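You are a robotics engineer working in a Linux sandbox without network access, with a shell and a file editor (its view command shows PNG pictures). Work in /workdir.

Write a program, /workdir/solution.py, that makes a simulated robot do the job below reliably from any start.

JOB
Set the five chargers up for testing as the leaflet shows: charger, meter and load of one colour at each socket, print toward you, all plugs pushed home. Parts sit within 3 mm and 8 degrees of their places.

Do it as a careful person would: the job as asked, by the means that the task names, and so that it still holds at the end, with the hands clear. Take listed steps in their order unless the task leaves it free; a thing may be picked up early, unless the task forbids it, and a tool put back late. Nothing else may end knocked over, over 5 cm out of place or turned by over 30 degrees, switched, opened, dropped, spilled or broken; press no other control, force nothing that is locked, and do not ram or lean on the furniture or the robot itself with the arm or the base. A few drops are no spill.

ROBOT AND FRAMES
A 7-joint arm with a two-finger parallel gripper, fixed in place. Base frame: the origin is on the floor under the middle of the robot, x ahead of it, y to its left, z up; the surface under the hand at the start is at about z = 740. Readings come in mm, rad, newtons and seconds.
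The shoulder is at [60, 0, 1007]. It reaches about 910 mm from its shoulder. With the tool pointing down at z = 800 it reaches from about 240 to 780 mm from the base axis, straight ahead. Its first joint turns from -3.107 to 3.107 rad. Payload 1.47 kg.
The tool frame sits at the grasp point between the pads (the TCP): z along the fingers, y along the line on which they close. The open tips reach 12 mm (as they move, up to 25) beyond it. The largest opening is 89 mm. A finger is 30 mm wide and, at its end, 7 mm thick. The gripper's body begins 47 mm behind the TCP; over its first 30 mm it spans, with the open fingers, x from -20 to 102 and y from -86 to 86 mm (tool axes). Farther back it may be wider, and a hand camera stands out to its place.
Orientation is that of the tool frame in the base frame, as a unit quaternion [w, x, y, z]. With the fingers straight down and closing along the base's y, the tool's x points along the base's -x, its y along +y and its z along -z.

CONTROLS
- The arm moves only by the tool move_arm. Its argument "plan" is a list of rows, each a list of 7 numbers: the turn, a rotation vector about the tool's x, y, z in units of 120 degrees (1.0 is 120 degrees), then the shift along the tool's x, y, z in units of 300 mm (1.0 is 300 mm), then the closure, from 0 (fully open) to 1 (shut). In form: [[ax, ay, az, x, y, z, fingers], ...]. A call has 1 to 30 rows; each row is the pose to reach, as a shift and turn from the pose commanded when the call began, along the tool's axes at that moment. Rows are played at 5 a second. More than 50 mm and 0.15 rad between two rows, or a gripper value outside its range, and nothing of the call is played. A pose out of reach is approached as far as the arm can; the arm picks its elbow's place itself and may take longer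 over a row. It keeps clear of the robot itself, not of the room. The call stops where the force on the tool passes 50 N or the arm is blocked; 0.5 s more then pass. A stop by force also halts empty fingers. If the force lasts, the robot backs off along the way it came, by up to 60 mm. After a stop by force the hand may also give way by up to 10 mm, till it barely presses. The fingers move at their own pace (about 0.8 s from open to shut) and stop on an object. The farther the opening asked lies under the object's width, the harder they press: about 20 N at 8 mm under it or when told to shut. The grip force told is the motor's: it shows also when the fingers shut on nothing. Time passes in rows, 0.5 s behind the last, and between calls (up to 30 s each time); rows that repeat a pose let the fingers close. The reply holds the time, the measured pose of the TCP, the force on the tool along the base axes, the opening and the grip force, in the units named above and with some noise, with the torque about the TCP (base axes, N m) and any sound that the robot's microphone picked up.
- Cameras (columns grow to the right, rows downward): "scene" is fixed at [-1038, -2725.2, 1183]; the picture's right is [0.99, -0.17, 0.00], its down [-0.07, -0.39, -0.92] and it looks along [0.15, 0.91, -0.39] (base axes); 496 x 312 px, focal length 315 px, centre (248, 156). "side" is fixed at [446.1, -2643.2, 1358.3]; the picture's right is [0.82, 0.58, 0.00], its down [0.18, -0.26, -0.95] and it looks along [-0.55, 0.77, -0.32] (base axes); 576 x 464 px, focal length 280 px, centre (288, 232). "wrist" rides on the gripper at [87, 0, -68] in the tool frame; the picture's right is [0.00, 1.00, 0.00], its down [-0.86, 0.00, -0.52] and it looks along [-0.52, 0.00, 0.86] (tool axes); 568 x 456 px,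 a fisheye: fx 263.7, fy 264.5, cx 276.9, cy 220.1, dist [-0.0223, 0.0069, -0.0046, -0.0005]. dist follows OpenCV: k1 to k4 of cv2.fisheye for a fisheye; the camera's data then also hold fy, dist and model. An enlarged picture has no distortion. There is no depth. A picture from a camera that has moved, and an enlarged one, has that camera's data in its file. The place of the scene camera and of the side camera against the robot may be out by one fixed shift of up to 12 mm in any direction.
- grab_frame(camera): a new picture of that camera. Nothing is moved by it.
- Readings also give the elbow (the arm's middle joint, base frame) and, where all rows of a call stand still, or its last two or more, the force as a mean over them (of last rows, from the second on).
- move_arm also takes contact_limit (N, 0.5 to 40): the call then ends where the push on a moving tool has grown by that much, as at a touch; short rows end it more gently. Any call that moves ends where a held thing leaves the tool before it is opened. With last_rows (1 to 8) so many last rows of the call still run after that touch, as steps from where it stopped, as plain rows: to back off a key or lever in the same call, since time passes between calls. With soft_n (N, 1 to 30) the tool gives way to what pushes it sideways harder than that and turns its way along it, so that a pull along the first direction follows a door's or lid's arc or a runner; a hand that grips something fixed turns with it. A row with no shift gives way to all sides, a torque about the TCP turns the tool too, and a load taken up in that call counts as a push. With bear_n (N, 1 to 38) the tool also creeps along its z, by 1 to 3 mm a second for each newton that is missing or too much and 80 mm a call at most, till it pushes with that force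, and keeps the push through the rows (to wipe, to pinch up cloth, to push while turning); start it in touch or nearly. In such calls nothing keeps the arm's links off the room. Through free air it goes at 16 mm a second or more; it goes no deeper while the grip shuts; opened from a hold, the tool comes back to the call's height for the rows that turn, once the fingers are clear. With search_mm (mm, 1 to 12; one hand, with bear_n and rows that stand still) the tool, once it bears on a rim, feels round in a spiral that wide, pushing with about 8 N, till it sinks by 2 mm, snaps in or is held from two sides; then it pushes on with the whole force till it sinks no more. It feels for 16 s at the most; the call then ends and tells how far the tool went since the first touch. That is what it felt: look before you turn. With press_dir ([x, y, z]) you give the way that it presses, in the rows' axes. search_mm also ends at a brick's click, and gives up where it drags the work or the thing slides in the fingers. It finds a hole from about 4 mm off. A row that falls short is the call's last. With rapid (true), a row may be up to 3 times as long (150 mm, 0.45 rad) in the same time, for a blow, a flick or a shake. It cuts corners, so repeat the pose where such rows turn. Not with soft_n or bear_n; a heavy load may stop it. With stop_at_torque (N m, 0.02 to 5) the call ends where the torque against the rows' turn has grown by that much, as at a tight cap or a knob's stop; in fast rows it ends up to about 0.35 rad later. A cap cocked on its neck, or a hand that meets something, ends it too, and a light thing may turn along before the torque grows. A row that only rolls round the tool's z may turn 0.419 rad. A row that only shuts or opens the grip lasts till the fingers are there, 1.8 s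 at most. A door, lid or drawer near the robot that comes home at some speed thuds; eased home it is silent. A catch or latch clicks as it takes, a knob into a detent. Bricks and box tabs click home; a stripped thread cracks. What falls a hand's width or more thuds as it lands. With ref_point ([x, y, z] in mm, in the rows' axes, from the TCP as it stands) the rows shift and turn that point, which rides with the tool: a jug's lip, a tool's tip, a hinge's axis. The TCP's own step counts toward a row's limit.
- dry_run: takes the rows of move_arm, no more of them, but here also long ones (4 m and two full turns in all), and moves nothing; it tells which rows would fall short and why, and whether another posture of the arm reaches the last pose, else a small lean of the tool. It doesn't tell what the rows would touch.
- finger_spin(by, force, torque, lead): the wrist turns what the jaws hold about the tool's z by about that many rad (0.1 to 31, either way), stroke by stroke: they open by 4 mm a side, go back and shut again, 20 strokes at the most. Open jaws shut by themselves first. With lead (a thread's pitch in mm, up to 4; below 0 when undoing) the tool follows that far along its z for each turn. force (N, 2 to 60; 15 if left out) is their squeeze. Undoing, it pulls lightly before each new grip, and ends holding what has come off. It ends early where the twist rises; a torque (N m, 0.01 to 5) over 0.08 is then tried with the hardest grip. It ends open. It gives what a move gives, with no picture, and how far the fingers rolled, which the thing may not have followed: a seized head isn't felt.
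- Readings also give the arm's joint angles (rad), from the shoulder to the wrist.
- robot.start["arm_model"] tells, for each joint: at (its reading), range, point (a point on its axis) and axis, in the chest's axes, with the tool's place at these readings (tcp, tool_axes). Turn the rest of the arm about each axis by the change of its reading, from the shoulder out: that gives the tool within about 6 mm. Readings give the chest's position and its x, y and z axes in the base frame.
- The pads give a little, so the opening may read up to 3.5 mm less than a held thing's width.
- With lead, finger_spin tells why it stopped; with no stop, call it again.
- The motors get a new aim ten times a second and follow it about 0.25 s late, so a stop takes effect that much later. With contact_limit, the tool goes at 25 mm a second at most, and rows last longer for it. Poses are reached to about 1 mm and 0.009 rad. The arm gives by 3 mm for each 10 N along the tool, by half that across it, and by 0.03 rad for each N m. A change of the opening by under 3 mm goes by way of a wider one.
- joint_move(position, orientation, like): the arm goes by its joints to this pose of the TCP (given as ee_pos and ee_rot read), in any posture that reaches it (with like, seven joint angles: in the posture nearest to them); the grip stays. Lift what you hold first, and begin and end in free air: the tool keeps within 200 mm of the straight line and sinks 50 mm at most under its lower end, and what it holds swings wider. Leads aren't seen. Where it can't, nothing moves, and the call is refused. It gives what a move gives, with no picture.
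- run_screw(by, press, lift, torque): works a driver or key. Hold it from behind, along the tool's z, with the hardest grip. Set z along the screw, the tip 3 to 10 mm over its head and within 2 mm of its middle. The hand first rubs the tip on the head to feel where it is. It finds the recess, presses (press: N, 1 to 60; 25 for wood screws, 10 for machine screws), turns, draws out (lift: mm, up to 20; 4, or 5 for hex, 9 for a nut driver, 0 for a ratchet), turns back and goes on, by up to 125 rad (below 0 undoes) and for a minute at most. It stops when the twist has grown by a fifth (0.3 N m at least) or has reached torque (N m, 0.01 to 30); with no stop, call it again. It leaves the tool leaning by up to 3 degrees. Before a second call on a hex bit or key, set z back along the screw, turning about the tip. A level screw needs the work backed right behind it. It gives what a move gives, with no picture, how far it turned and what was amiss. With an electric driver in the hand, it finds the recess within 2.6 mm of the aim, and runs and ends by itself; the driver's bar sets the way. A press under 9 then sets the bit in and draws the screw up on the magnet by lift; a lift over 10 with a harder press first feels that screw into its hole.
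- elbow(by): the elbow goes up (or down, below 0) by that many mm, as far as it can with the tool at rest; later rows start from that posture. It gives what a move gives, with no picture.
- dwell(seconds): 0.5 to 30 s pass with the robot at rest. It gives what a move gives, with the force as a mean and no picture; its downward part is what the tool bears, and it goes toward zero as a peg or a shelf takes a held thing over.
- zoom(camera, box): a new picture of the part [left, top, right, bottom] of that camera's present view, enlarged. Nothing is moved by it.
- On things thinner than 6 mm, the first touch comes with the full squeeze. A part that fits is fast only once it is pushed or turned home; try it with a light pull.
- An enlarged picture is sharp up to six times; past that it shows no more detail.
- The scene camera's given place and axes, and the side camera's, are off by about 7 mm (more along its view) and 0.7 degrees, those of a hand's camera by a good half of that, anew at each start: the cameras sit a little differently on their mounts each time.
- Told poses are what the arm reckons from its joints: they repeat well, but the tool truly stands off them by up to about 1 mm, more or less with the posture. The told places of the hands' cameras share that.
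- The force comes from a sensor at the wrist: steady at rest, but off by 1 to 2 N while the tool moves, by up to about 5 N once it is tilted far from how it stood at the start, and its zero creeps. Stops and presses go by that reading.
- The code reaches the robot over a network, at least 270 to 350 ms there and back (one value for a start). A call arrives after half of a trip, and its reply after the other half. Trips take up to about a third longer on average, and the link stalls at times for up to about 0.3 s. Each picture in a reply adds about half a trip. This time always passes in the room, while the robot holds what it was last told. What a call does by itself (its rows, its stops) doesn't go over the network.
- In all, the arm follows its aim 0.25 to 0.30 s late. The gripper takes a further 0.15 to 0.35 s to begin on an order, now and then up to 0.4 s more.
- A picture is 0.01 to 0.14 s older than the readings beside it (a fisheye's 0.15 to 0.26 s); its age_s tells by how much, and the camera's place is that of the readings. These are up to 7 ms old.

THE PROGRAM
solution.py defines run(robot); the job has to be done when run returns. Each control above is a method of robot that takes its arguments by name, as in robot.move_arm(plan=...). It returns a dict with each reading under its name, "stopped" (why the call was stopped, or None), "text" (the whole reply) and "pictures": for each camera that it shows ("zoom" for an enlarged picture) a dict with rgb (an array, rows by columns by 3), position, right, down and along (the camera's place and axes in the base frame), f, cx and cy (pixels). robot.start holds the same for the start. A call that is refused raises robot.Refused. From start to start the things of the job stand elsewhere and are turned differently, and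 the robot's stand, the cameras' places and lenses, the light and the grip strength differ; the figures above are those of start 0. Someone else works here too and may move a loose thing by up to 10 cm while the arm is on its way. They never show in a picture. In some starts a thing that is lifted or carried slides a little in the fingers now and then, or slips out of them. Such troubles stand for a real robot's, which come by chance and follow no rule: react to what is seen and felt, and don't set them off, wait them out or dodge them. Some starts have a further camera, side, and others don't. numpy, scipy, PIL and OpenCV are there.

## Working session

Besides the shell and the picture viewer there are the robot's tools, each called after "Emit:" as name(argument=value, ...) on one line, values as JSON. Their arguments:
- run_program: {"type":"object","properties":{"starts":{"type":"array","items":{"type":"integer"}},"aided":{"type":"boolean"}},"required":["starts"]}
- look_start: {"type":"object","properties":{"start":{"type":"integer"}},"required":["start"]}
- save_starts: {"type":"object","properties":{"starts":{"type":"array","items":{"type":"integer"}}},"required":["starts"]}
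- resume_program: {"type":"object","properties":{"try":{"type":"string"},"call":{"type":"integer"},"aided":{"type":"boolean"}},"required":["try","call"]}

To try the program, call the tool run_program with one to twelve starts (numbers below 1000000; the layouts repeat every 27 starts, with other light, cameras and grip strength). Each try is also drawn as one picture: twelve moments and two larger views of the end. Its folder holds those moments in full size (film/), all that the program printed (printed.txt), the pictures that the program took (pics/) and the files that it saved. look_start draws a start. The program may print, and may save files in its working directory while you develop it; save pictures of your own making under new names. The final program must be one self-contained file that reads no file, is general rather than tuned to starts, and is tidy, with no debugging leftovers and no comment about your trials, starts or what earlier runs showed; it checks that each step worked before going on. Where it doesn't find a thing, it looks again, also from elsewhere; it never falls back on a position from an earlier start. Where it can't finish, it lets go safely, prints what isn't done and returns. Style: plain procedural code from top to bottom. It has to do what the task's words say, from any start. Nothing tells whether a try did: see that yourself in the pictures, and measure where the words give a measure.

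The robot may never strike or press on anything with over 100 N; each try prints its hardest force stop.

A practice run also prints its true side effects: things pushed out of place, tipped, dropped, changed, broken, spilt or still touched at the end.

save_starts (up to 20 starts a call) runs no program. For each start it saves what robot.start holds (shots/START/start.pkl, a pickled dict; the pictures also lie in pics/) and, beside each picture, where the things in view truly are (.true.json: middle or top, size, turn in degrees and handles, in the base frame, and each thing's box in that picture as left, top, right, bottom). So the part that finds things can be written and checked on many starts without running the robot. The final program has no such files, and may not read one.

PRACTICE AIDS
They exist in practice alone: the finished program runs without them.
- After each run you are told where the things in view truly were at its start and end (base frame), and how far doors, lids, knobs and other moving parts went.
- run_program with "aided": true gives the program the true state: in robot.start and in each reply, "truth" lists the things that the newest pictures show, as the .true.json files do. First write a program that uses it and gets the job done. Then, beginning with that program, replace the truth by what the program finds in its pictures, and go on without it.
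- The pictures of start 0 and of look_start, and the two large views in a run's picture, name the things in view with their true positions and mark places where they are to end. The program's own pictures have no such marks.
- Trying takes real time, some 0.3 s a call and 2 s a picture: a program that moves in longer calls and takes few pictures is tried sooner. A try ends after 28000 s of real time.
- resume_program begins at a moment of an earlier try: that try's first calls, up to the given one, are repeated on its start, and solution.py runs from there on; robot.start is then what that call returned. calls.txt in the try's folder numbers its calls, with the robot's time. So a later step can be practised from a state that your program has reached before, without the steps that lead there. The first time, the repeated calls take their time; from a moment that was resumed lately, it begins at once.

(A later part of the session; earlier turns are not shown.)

View /workdir/v/sheet0.png

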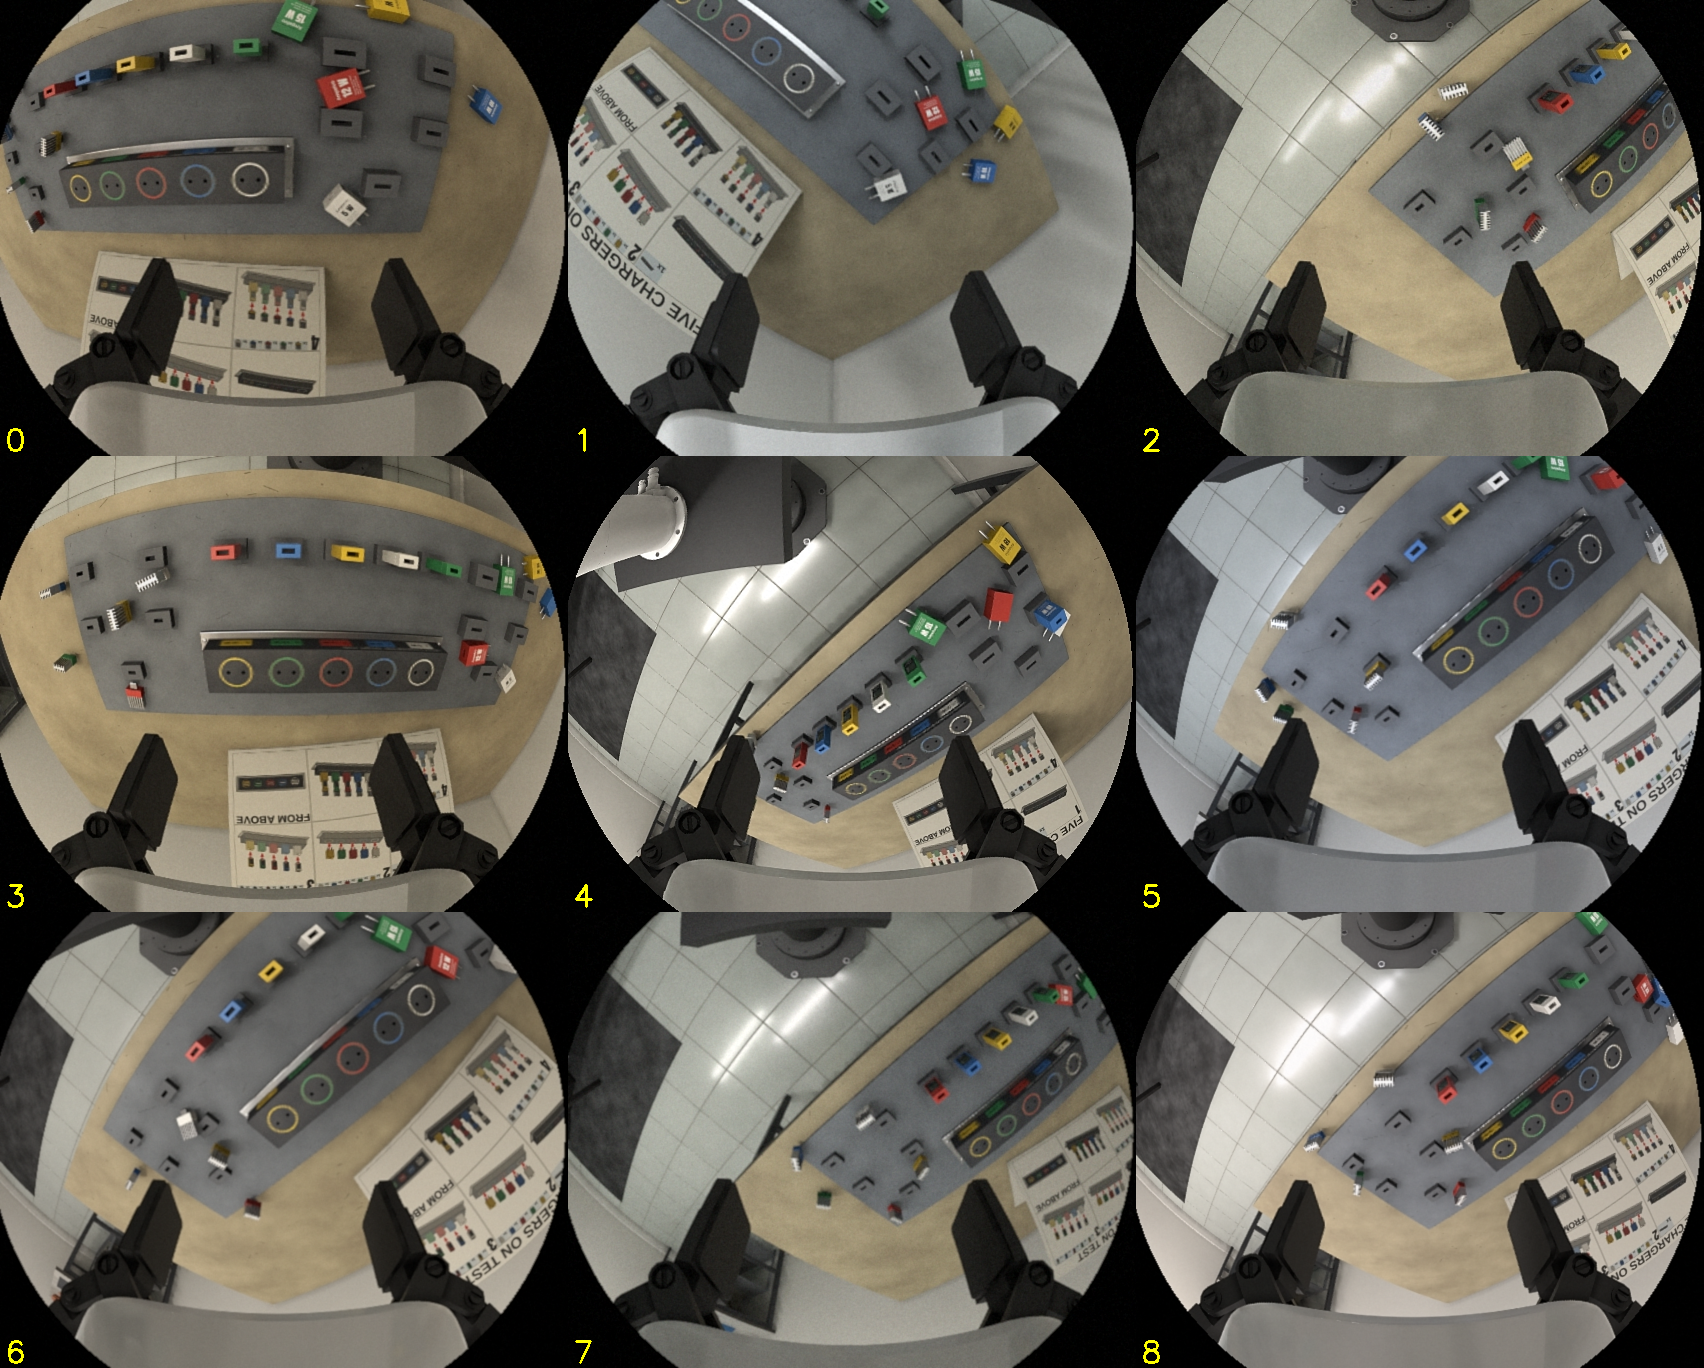

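View /workdir/v/sheet9.png

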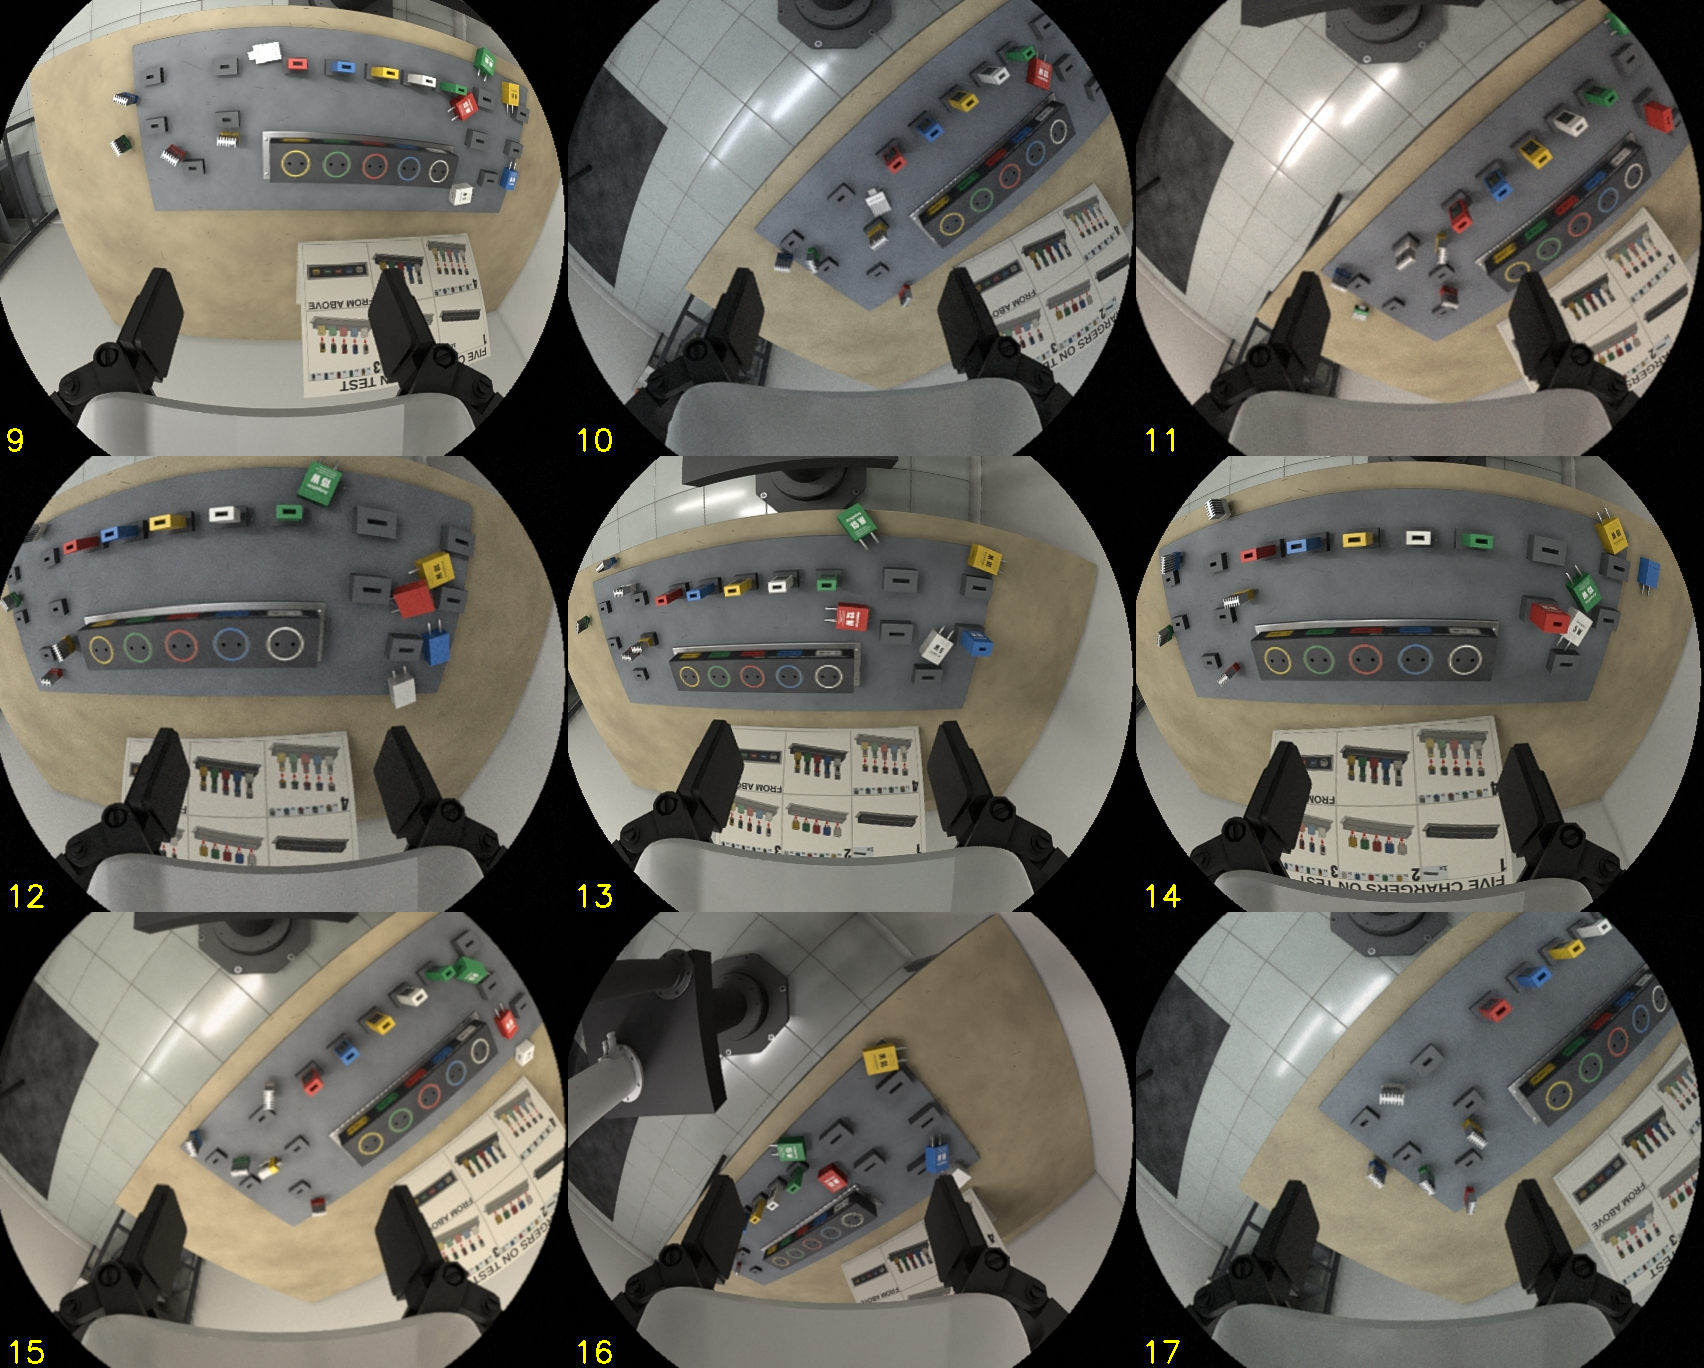

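View /workdir/v/sheet18.png

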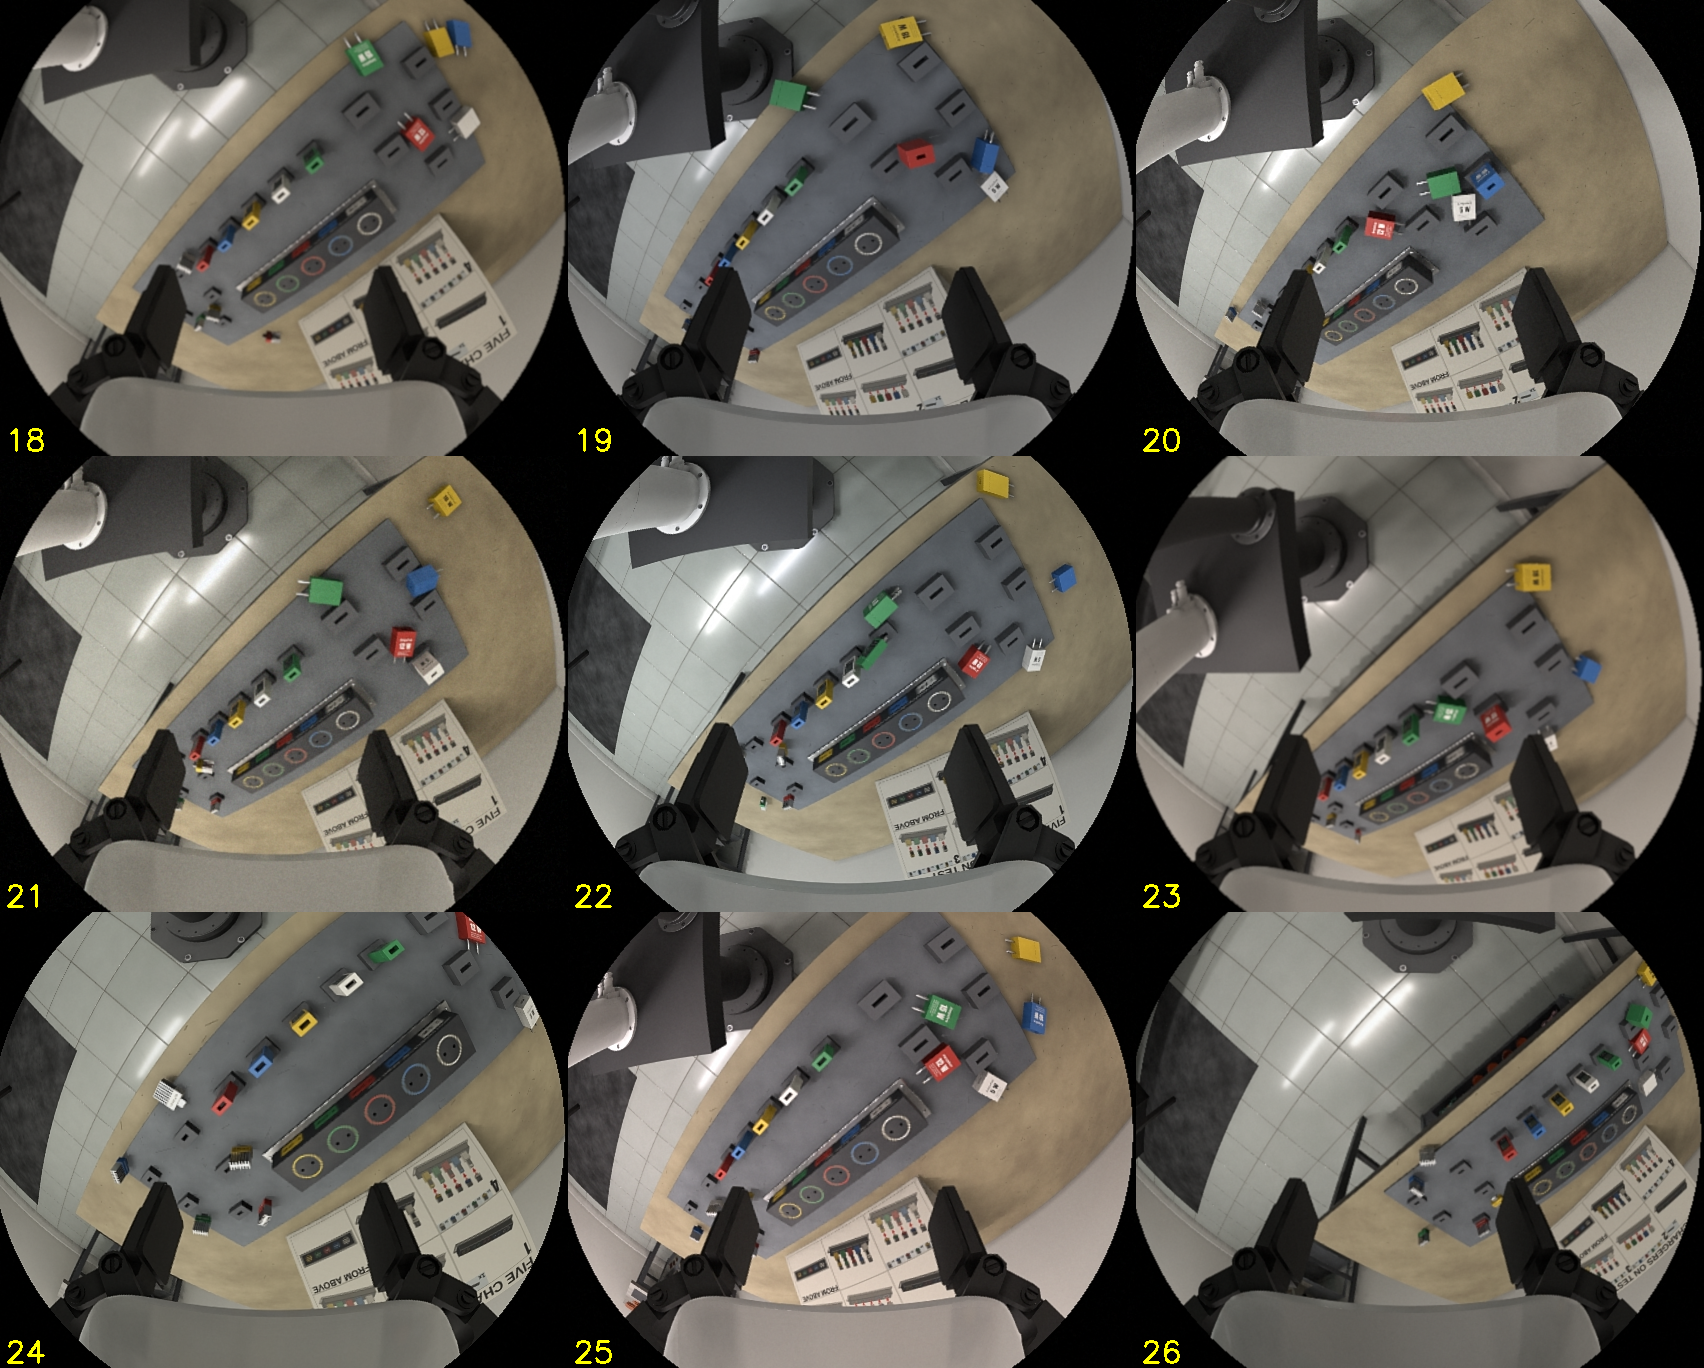

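```bash
cd /workdir; cat > truth_list.py <<'E'
import json, sys, numpy as np
def load(s):
    th={}
    for c in ('scene','wrist','side'):
        try:
            for t in json.load(open(f'shots/{s}/pics/000_{c}.true.json'))['things']: th[t['name']]=t
        except Exception as e: pass
    return th
if __name__=='__main__':
  for s in range(40):
    th=load(s)
    out=[]
    for k,v in th.items():
        if 'charger' in k and 'leaf' not in k or 'load' in k or ('meter' in k and (v['tilt']!=0 or v['foot_top_z'][0]!=752)):
            n=k.split(); out.append(f"{n[0][0]}{n[2][0].upper()}:{v['tilt']}/{int(v['foot_top_z'][0]-740)}-{int(v['foot_top_z'][1]-740)}")
    print(s,' '.join(out))
  print(set(k for s in range(40) for k in load(s)))
  print(set(k for s in range(40) for v in load(s).values() for k in v))
  print([v for v in load(1).values() if 'leaf' in v['name'] or 'board' in v['name']])
E
python3 truth_list.py
```

```text
0 wC:90/8-32 bC:90/0-24 rC:90/13-37 gC:90/8-32 yC:91/0-35 wL:0/8-56 bL:0/8-56 rL:0/8-56 gL:0/8-56 yL:0/8-56
1 wC:90/8-32 bC:90/0-24 rC:90/8-32 gC:90/8-32 yC:90/0-35 rL:0/8-56
2 wC:102/0-38 bC:90/8-32 rC:90/8-32 gC:90/8-32 yC:90/8-32 wL:0/0-48 bL:0/0-48 rL:0/8-56 gL:0/8-56 yL:91/7-22
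3 wC:90/8-32 bC:90/0-24 rC:90/8-32 gC:90/8-32 yC:90/8-32 wL:0/8-56 bL:0/0-48 rL:91/7-22 gL:0/0-48 yL:0/8-56
4 wC:90/8-44 bC:0/10-75 rC:90/8-32 gC:90/8-32 yC:90/8-32 wL:0/0-48 bL:0/8-56 rL:0/8-56 gL:0/0-48 yL:0/8-56
5 wC:90/8-32 rC:0/10-75 gC:90/8-32 wL:0/0-48 bL:0/0-48 rL:0/8-56 gL:0/0-48 yL:0/12-60
6 wC:7/8-77 bC:90/0-24 rC:90/8-32 gC:90/8-32 yC:90/8-32 wL:65/4-41 bL:0/0-48 rL:0/8-56 yL:0/8-56
7 wC:90/8-32 bC:50/1-73 rC:90/8-32 gC:90/8-32 yC:90/0-24 wL:0/8-56 bL:0/8-56 rL:0/8-56 gL:0/0-48 yL:0/8-56
8 wC:90/8-32 bC:55/-3-63 rC:90/8-32 gC:90/8-32 yC:104/0-41 wL:0/0-48 bL:0/0-48 rL:0/8-56 gL:0/8-56 yL:0/8-56
9 wC:90/8-32 bC:90/8-32 rC:90/8-32 gC:102/0-40 yC:90/8-32 wL:91/7-22 bL:0/0-48 rL:0/8-56 gL:0/0-48 yL:0/8-56
10 wC:90/8-32 bC:90/0-36 rC:90/8-32 gC:90/8-44 yC:90/0-36 wL:91/7-22 bL:0/8-56 rL:0/8-56 gL:0/8-56 yL:0/12-60
11 wC:90/8-32 rC:0/10-75 gC:90/8-32 wL:0/12-60 bL:0/8-56 rL:0/8-56 gL:91/-1-14 yL:0/8-56
12 wC:90/8-32 bC:90/8-32 rC:60/-2-52 gC:90/8-32 yC:90/8-32 wL:0/8-56 bL:0/8-56 rL:0/8-56 gL:0/8-56 yL:0/8-56
13 wC:90/8-32 bC:0/10-75 rC:90/8-32 gC:99/-1-37 yC:90/8-32 wL:0/8-56 bL:0/0-48 rL:0/8-56 gL:0/0-48 yL:0/12-60
14 wC:90/8-32 bC:90/0-24 rC:0/10-75 gC:90/8-32 yC:90/8-32 wL:0/0-48 bL:0/8-56 rL:0/8-56 gL:0/0-48 yL:0/8-56
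15 wC:87/-1-36 rC:90/8-32 gC:90/8-51 yC:90/8-50 wL:0/8-56 bL:0/8-56 rL:0/8-56 gL:0/8-56 yL:92/7-39
16 wC:90/8-32 bC:66/0-62 rC:90/8-32 gC:90/8-32 yC:90/8-32 rL:0/8-56
17 wC:90/8-32 bC:90/8-32 rC:90/8-32 gC:90/8-32 yC:90/8-44 wL:0/8-56 bL:0/0-48 rL:0/8-56 gL:0/8-56 yL:0/8-56
18 wC:90/8-32 bC:90/0-24 rC:90/8-32 gC:90/8-32 yC:90/0-24 wL:0/8-56 rL:92/-1-31 gL:0/8-56 yL:0/8-56
19 wC:90/8-32 bC:90/8-44 rC:6/7-76 gC:100/-2-36 yC:90/8-32 bL:0/0-48 rL:0/8-56
20 wC:90/8-32 bC:0/10-75 rC:90/8-32 gC:90/8-32 yC:74/-5-38 wL:0/8-56 bL:0/0-48
21 wC:0/10-75 bC:90/8-50 rC:90/8-32 gC:90/8-32 yC:90/0-24 rL:0/12-60 gL:0/8-56 yL:92/7-39
22 wC:90/8-32 bC:90/0-24 rC:90/8-32 gC:90/8-44 yC:90/0-24 wM:8/12-75 gM:61/17-67 rL:0/8-56 gL:92/-1-31 yL:0/8-56
23 wC:90/8-32 bC:95/0-36 rC:0/10-75 gC:90/8-32 yC:99/0-37 rL:0/8-56 yL:0/8-56
24 wC:90/8-32 bC:78/-4-36 rC:90/8-32 gC:101/0-43 wL:92/7-23 bL:0/8-56 rL:0/8-56 gL:0/8-56 yL:0/8-56
25 wC:90/8-32 bC:80/-3-32 rC:90/8-32 gC:90/8-32 yC:90/0-24 wL:0/8-56 bL:0/0-48 rL:0/8-56 gL:0/0-48
26 wC:90/8-32 bC:90/0-24 rC:90/8-32 gC:4/8-76 yC:90/8-32 wL:0/0-48 bL:0/8-56 rL:0/12-60 gL:0/0-48 yL:91/7-22
27 wC:90/8-32 bC:90/0-24 rC:90/13-37 gC:90/8-32 yC:91/0-35 wL:0/8-56 bL:0/8-56 rL:0/8-56 gL:0/8-56 yL:0/8-56
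28 wC:90/8-32 bC:90/0-24 rC:90/8-32 gC:90/8-32 yC:90/0-35 wL:0/8-56 bL:0/8-56 rL:0/8-56 gL:0/0-48 yL:0/8-56
29 bC:90/8-32 rC:90/8-32 gC:90/8-32 yC:90/8-32 rL:0/8-56 gL:0/8-56 yL:91/7-22
30 wC:90/8-32 bC:90/0-24 rC:90/8-32 gC:90/8-32 yC:90/8-32 wL:0/8-56 bL:0/0-48 rL:91/7-22 gL:0/0-48 yL:0/8-56
31 wC:90/8-44 bC:0/10-75 rC:90/8-32 gC:90/8-32 yC:90/8-32 wL:0/0-48 bL:0/8-56 rL:0/8-56
32 wC:90/8-32 bC:90/0-24 rC:0/10-75 gC:90/8-32 yC:90/0-24 wL:0/0-48 bL:0/0-48 rL:0/8-56 gL:0/0-48 yL:0/12-60
33 wC:7/8-77 bC:90/0-24 rC:90/8-32 gC:90/8-32 yC:90/8-32 wL:65/4-41 bL:0/0-48 rL:0/8-56 gL:0/0-48 yL:0/8-56
34 wC:90/8-32 bC:50/1-73 rC:90/8-32 gC:90/8-32 yC:90/0-24 rL:0/8-56 yL:0/8-56
35 wC:90/8-32 bC:55/-3-63 rC:90/8-32 gC:90/8-32 yC:104/0-41 wL:0/0-48 bL:0/0-48 rL:0/8-56 gL:0/8-56
36 wC:90/8-32 bC:90/8-32 rC:90/8-32 gC:102/0-40 yC:90/8-32 wL:91/7-22 bL:0/0-48 rL:0/8-56 gL:0/0-48 yL:0/8-56
37 wC:90/8-32 bC:90/0-36 rC:90/8-32 gC:90/8-44 yC:90/0-36 wL:91/7-22 bL:0/8-56 rL:0/8-56 gL:0/8-56 yL:0/12-60
38 wC:90/8-32 bC:90/0-24 rC:0/10-75 gC:90/8-32 yC:90/0-24 wL:0/12-60 bL:0/8-56 rL:0/8-56 yL:0/8-56
39 wC:90/8-32 bC:90/8-32 rC:60/-2-52 gC:90/8-32 yC:90/8-32 wL:0/8-56 bL:0/8-56 rL:0/8-56 gL:0/8-56 yL:0/8-56
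{'green wall charger', 'yellow test load', 'white wall charger', 'charger test leaflet', 'white test load', 'red test load', 'green usb meter', 'grey test board', 'red wall charger', 'yellow wall charger', 'blue wall charger', 'blue usb meter', 'yellow usb meter', 'green test load', 'black test strip', 'red usb meter', 'white usb meter', 'blue test load'}
{'centre', 'size', 'name', 'box', 'yaw', 'foot_top_z', 'tilt'}
[{'name': 'charger test leaflet', 'centre': [469.0, -571.0, 873.0], 'size': [420.0, 193.0, 265.0], 'yaw': -138.0, 'tilt': 0, 'foot_top_z': [740.0, 1005.0], 'box': [416, 56, 463, 110]}, {'name': 'grey test board', 'centre': [235.0, -398.0, 754.0], 'size': [800.0, 320.0, 29.0], 'yaw': -135.0, 'tilt': 0, 'foot_top_z': [740.0, 769.0], 'box': [374, 79, 442, 128]}]
```

```bash
cd /workdir; cat > base.py <<'E'
import numpy as np, cv2, pickle, time
from scipy.spatial.transform import Rotation as Rot
def quat_R(q): return Rot.from_quat([q[1],q[2],q[3],q[0]]).as_matrix()
def R_quat(R):
    q=Rot.from_matrix(R).as_quat(); return [float(q[3]),float(q[0]),float(q[1]),float(q[2])]
def Rz(a): return Rot.from_rotvec([0,0,a]).as_matrix()
def Ry(a): return Rot.from_rotvec([0,a,0]).as_matrix()
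def Rx(a): return Rot.from_rotvec([a,0,0]).as_matrix()
DOWN=np.diag([-1.,1,-1])
CAM=np.array([87.,0,-68]); CAMDIR=np.array([-.52,0,.86])/np.hypot(.52,.86)
class Arm:
    def __init__(s,robot):
        s.r=robot; s.last=robot.start; s.g=0.; s.sync()
    def sync(s):
        s.p=np.array(s.last['ee_pos']); s.R=quat_R(s.last['ee_rot'])
    def go(s,p,R=None,g=None,step=40,hold=1,**k):
        R=s.R if R is None else R
        if g is not None: s.g=g
        d=s.R.T@(np.array(p)-s.p); w=Rot.from_matrix(s.R.T@R).as_rotvec()
        n=int(max(1,np.ceil(np.linalg.norm(d)/step),np.ceil(np.linalg.norm(w)/.14)))
        rows=[[*(w*i/n/np.radians(120)),*(d*i/n/300),s.g] for i in list(range(1,n+1))+[n]*hold]
        s.last=s.r.move_arm(plan=[[float(x) for x in r] for r in rows],**k)
        if s.last['stopped']: s.sync()
        else: s.p=np.array(p,float); s.R=R
        return s.last
    def jm(s,p,R,**k):
        s.last=s.r.joint_move(position=[float(x) for x in p],orientation=R_quat(R),**k); s.sync(); return s.last
def save(name,pic):
    cv2.imwrite(name+'.png',pic['rgb'][:,:,::-1]); pickle.dump(pic,open(name+'.pkl','wb'))
E
cat > solution.py <<'E'
import sys; sys.path.insert(0,'/workdir')
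from base import *
def run(robot):
    a=Arm(robot)
    print(robot.start.get('truth'))
    r=a.go([470,-65,1080],DOWN@Ry(np.radians(-25)))
    print(r['text']); print(r['pictures'].keys())
    w=robot.grab_frame(camera='wrist'); print(w['text']); save('leaf',w['pictures']['wrist'])
    z=robot.zoom(camera='wrist',box=[140,80,420,330]); print(z['text']); print({k:(v if k!='rgb' else v.shape) for k,v in z['pictures']['zoom'].items()}); save('leafz',z['pictures']['zoom'])
    z=robot.zoom(camera='wrist',box=[200,100,340,220]); print(z['text']); save('leafz2',z['pictures']['zoom'])
    r=a.go([470,-65,1000],DOWN@Ry(np.radians(31)))
    print(r['text'])
    w=robot.grab_frame(camera='wrist'); save('top',w['pictures']['wrist'])
E
```

```text
(no output)
```

Emit:
run_program(starts=[0], aided=true)

```text
start 0: the program ran to its end; ended at 6 s after 6 calls; force stops 0; side effects: none; picture: runs/004_start0/film.png
truly, at the start (base frame, mm): white wall charger middle [557.0, 194.0, 760.0], turned 144.0 degrees; blue wall charger middle [377.0, 399.0, 752.0], turned -22.0 degrees; red wall charger middle [392.0, 175.0, 765.0], turned -157.0 degrees; green wall charger middle [307.0, 117.0, 760.0], turned -113.0 degrees; yellow wall charger middle [278.0, 216.0, 757.0], turned 2.0 degrees; white usb meter middle [353.0, 0.0, 782.0], turned -90.0 degrees; blue usb meter middle [353.0, -130.0, 782.0], turned -90.0 degrees; red usb meter middle [353.0, -195.0, 782.0], turned -90.0 degrees; green usb meter middle [353.0, 65.0, 782.0], turned -90.0 degrees; yellow usb meter middle [353.0, -65.0, 782.0], turned -90.0 degrees; white test load middle [311.0, -344.0, 772.0], turned 0.0 degrees; blue test load middle [384.0, -402.0, 772.0], turned -155.0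 degrees; red test load middle [568.0, -376.0, 772.0], turned 7.0 degrees; green test load middle [487.0, -403.0, 772.0], turned 100.0 degrees; yellow test load middle [429.0, -249.0, 772.0], turned 159.0 degrees; black test strip middle [503.0, -65.0, 769.0], turned -90.0 degrees
truly, at the end (base frame, mm): white wall charger middle [557.0, 194.0, 760.0], turned 144.0 degrees; blue wall charger middle [377.0, 399.0, 752.0], turned -22.0 degrees; red wall charger middle [392.0, 175.0, 765.0], turned -157.0 degrees; green wall charger middle [307.0, 117.0, 760.0], turned -113.0 degrees; yellow wall charger middle [278.0, 216.0, 757.0], turned 2.0 degrees; white usb meter middle [353.0, 0.0, 782.0], turned -90.0 degrees; blue usb meter middle [353.0, -130.0, 782.0], turned -90.0 degrees; red usb meter middle [353.0, -195.0, 782.0], turned -90.0 degrees; green usb meter middle [353.0, 65.0, 782.0], turned -90.0 degrees; yellow usb meter middle [353.0, -65.0, 782.0], turned -90.0 degrees; white test load middle [311.0, -344.0, 772.0], turned 0.0 degrees; blue test load middle [384.0, -402.0, 772.0], turned -155.0 degrees; red test load middle [568.0, -376.0, 772.0], turned 7.0 degrees; green test load middle [487.0, -403.0, 772.0], turned 100.0 degrees; yellow test load middle [429.0, -249.0, 772.0], turned 159.0 degrees; black test strip middle [503.0, -65.0, 769.0], turned -90.0 degrees
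 meter', 'centre': [353.0, -195.0, 782.0], 'size': [24.0, 14.0, 60.0], 'yaw': -90.0, 'tilt': 0, 'foot_top_z': [752.0, 812.0]}, {'name': 'green usb meter', 'centre': [353.0, 65.0, 782.0], 'size': [24.0, 14.0, 60.0], 'yaw': -90.0, 'tilt': 0, 'foot_top_z': [752.0, 812.0]}, {'name': 'yellow usb meter', 'centre': [353.0, -65.0, 782.0], 'size': [24.0, 14.0, 60.0], 'yaw': -90.0, 'tilt': 0, 'foot_top_z': [752.0, 812.0]}, {'name': 'white test load', 'centre': [311.0, -344.0, 772.0], 'size': [30.0, 14.0, 48.0], 'yaw': 0.0, 'tilt': 0, 'foot_top_z': [748.0, 796.0]}, {'name': 'blue test load', 'centre': [384.0, -402.0, 772.0], 'size': [30.0, 14.0, 48.0], 'yaw': -155.0, 'tilt': 0, 'foot_top_z': [748.0, 796.0]}, {'name': 'red test load', 'centre': [568.0, -376.0, 772.0], 'size': [30.0, 14.0, 48.0], 'yaw': 7.0, 'tilt': 0, 'foot_top_z': [748.0, 796.0]}, {'name': 'green test load', 'centre': [487.0, -403.0, 772.0], 'size': [30.0, 14.0, 48.0], 'yaw': 100.0, 'tilt': 0, 'foot_top_z': [748.0, 796.0]}, {'name': 'yellow test load', 'centre': [429.0, -249.0, 772.0], 'size': [30.0, 14.0, 48.0], 'yaw': 159.0, 'tilt': 0, 'foot_top_z': [748.0, 796.0]}, {'name': 'black test strip', 'centre': [503.0, -65.0, 769.0], 'size': [360.0, 84.0, 42.0], 'yaw': -90.0, 'tilt': 0, 'foot_top_z': [748.0, 790.0]}]
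t: 1.9
ee_pos: [469.6, -65.0, 1079.7]
ee_rot: [0.215, -0.003, 0.977, 0.001]
force: [-0.2, 0.1, 0.0]
moment: [-0.02, -0.04, -0.01]
width: 88.8
gripper_force: 0.1
joint angles: [1.124, -1.049, -0.841, 2.297, -0.929, 1.299, -2.599]
elbow: [-7.0, -230.1, 1182.8]
joints allow a turn about the tool's z of: [6.283, -0.524]
chest position: [0.0, -0.2, 1007.0]
chest axes: [[1.0, -0.0001, 0.0], [0.0001, 1.0, 0.0], [0.0, 0.0, 1.0]]
dict_keys([])
taken
1.60 times; it has an f, cx and cy of its own
{'position': array([ 363.3,  -64.9, 1106.2]), 'right': array([-0.004 ,  1.    , -0.0021]), 'down': array([0.561 , 0.004 , 0.8278]), 'along': array([ 0.8278,  0.0022, -0.561 ]), 'f': 423.1, 'cx': 275.7, 'cy': 320.2, 'age_s': 0.162, 'rgb': (568, 568, 3)}
3.65 times; it has an f, cx and cy of its own
t: 5.6
ee_pos: [470.5, -65.3, 1000.0]
ee_rot: [-0.268, -0.001, 0.963, 0.001]
force: [0.2, -0.1, 0.2]
moment: [0.0, 0.02, 0.0]
width: 88.8
gripper_force: 0.0
joint angles: [2.014, -0.726, -1.714, 1.567, -0.532, 1.99, -2.777]
elbow: [193.0, -158.1, 1221.0]
joints allow a turn about the tool's z of: [6.283, -0.873]
chest position: [0.0, -0.2, 1007.0]
chest axes: [[1.0, 0.0001, 0.0], [-0.0001, 1.0, 0.0], [0.0, 0.0, 1.0]]
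```

```bash
cd /workdir; ls -R runs/004_start0 | head -50; cat runs/004_start0/calls.txt; ls
```

```text
runs/004_start0:
calls.txt
film
film.png
leaf.pkl
leaf.png
leafz.pkl
leafz.png
leafz2.pkl
leafz2.png
pics
printed.txt
solution.py
top.pkl
top.png

runs/004_start0/film:
00_0s.png
01_0s.png
02_0s.png
03_6s.png
04_6s.png
05_6s.png
06_6s.png
07_6s.png
08_6s.png
09_6s.png
10_6s.png
11_6s.png

runs/004_start0/pics:
000_scene.json
000_scene.png
000_side.json
000_side.png
000_wrist.json
000_wrist.png
002_wrist.json
002_wrist.png
003_zoom.json
003_zoom.png
004_zoom.json
004_zoom.png
007_wrist.json
007_wrist.png
1 1.9 s move_arm
2 2.2 s grab_frame
3 2.6 s zoom
4 3.0 s zoom
5 5.6 s move_arm
6 5.9 s grab_frame
__pycache__
base.py
pics
runs
sheet.py
shots
solution.py
start0
truth_list.py
v
```

View /workdir/runs/004_start0/film.png

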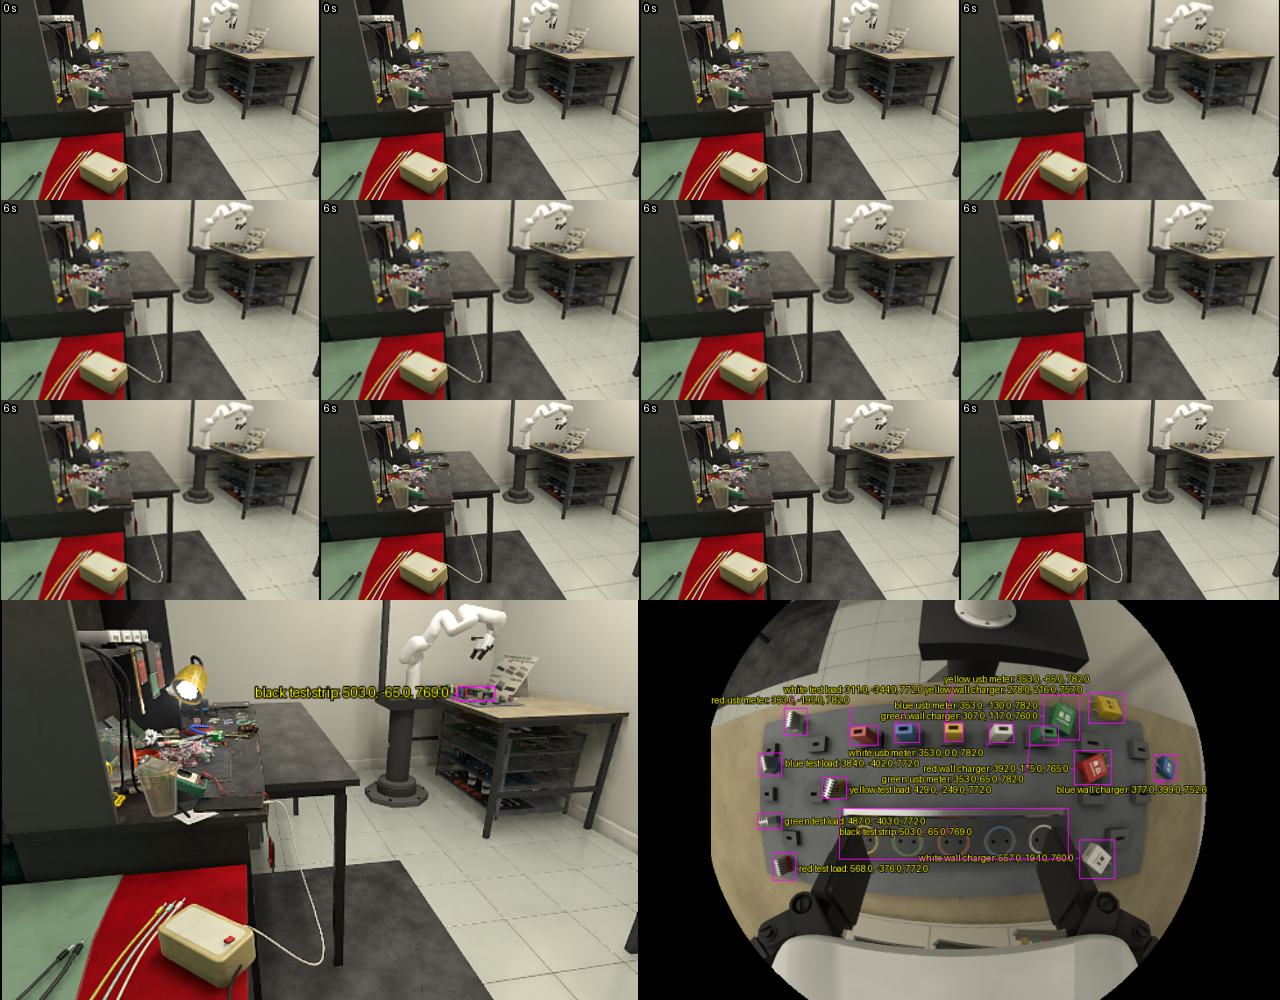

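```bash
cd /workdir; python3 -c "
import cv2,numpy as np
a=cv2.imread('runs/004_start0/leafz.png')[::-1,::-1]; b=cv2.imread('runs/004_start0/leafz2.png')[::-1,::-1]
cv2.imwrite('v/a.png',cv2.resize(np.hstack([a,b]),None,fx=1.5,fy=1.5,interpolation=cv2.INTER_CUBIC))"
```

```text
(no output)
```

View /workdir/v/a.png

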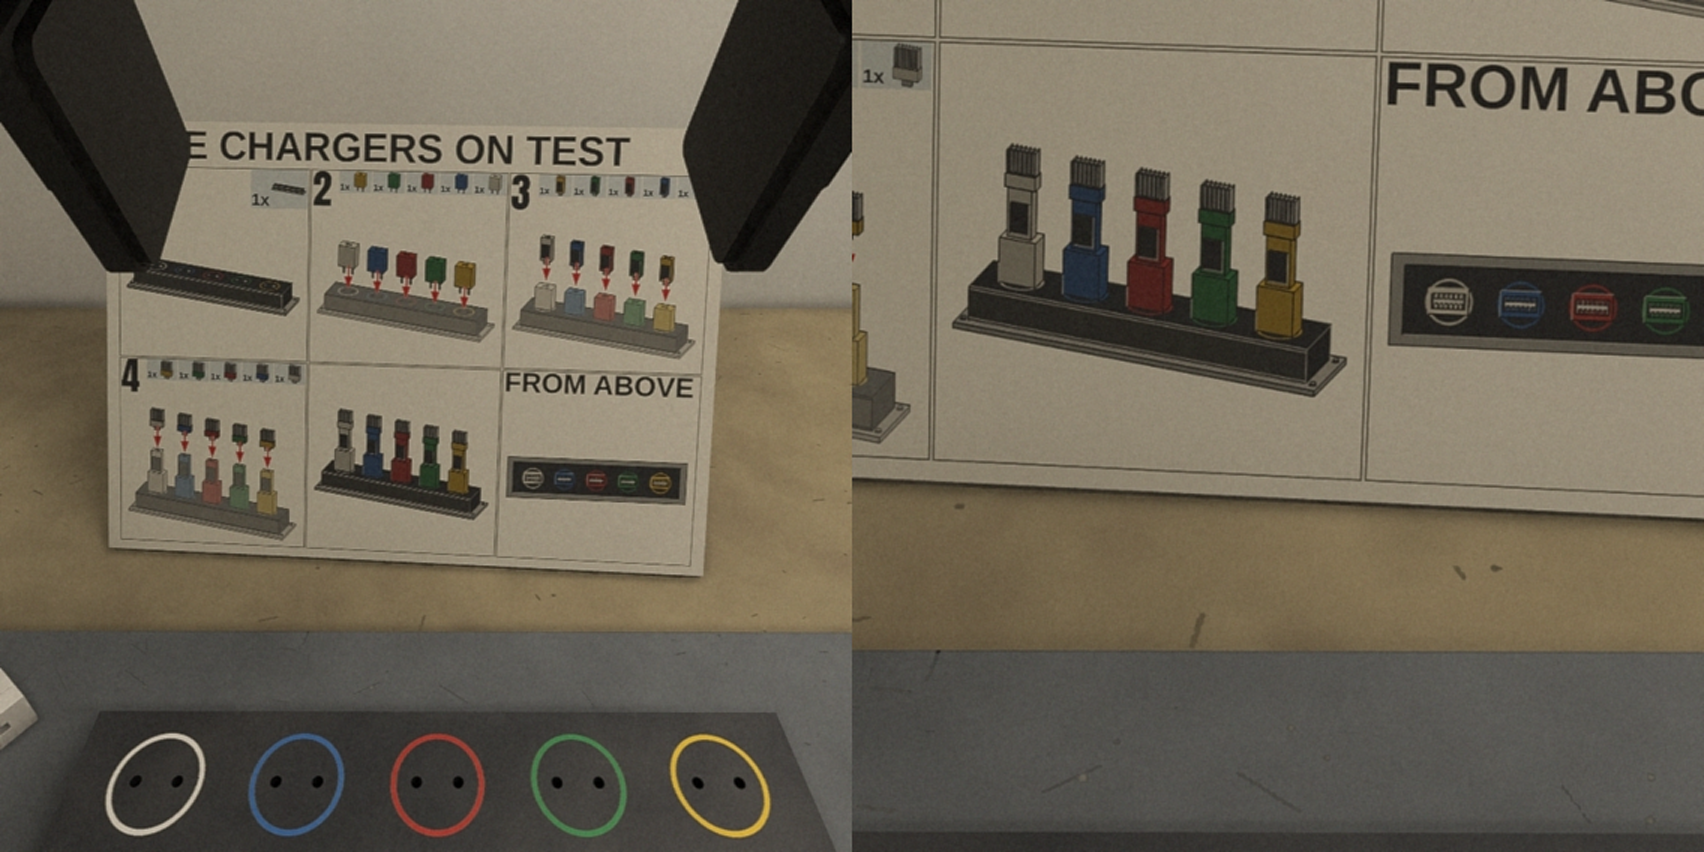

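```bash
cd /workdir; cat >> base.py <<'E'
def look_pose(target,dist,yaw,tilt):
    """camera looks at target from dist; tilt = angle of the view from straight down, toward yaw"""
    R=Rz(yaw)@DOWN@Ry(np.arctan2(.52,.86)-tilt)
    return np.array(target,float)-dist*(R@CAMDIR)-R@CAM,R
def project(pic,P):
    d=np.atleast_2d(P)-pic['position']; x=d@pic['right']; y=d@pic['down']; z=d@pic['along']
    if pic.get('model')=='fisheye':
        r=np.hypot(x,y)+1e-9; t=np.arctan2(r,z); k=pic['dist']; td=t*(1+k[0]*t**2+k[1]*t**4+k[2]*t**6+k[3]*t**8)
        return np.stack([pic['cx']+pic['f']*td*x/r,pic['cy']+pic['fy']*td*y/r],-1)
    return np.stack([pic['cx']+pic['f']*x/z,pic['cy']+pic['f']*y/z],-1)
E
cat > solution.py <<'E'
import sys; sys.path.insert(0,'/workdir')
from base import *
def run(robot):
    a=Arm(robot)
    D=np.radians
    def shot(n,t,dist,yaw,tilt,h=55):
        p,R=look_pose(t,dist,D(yaw),D(tilt))
        a.go(a.p+[0,0,max(0,930-a.p[2])])
        try: a.jm(p+[0,0,max(0,930-p[2])],R)
        except robot.Refused as e: print(n,e); return
        r=a.go(p,R,hold=3); print(n,p,r['stopped'],r['ee_pos'],r['joint angles'])
        z=robot.zoom(camera='wrist',box=[277-h,220-h,277+h,220+h]); save(n,z['pictures']['zoom'])
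    shot('c_red',[392,175,765],190,0,0)
    shot('c_red2',[392,175,765],200,60,45)
    shot('c_white',[557,194,760],200,30,45)
    shot('c_yellow',[278,216,757],200,0,30)
    shot('m_top',[353,0,812],170,0,0)
    shot('m_front',[353,0,790],200,0,50)
    shot('l_top',[429,-249,780],190,0,0)
    shot('l_side',[429,-249,772],200,-50,45)
    shot('l_red',[568,-376,772],200,-30,45)
    shot('l_white',[311,-344,772],200,-80,45)
    shot('strip',[490,-65,775],200,0,45,90)
    shot('strip_top',[503,-65,790],170,0,0)
E
```

```text
(no output)
```

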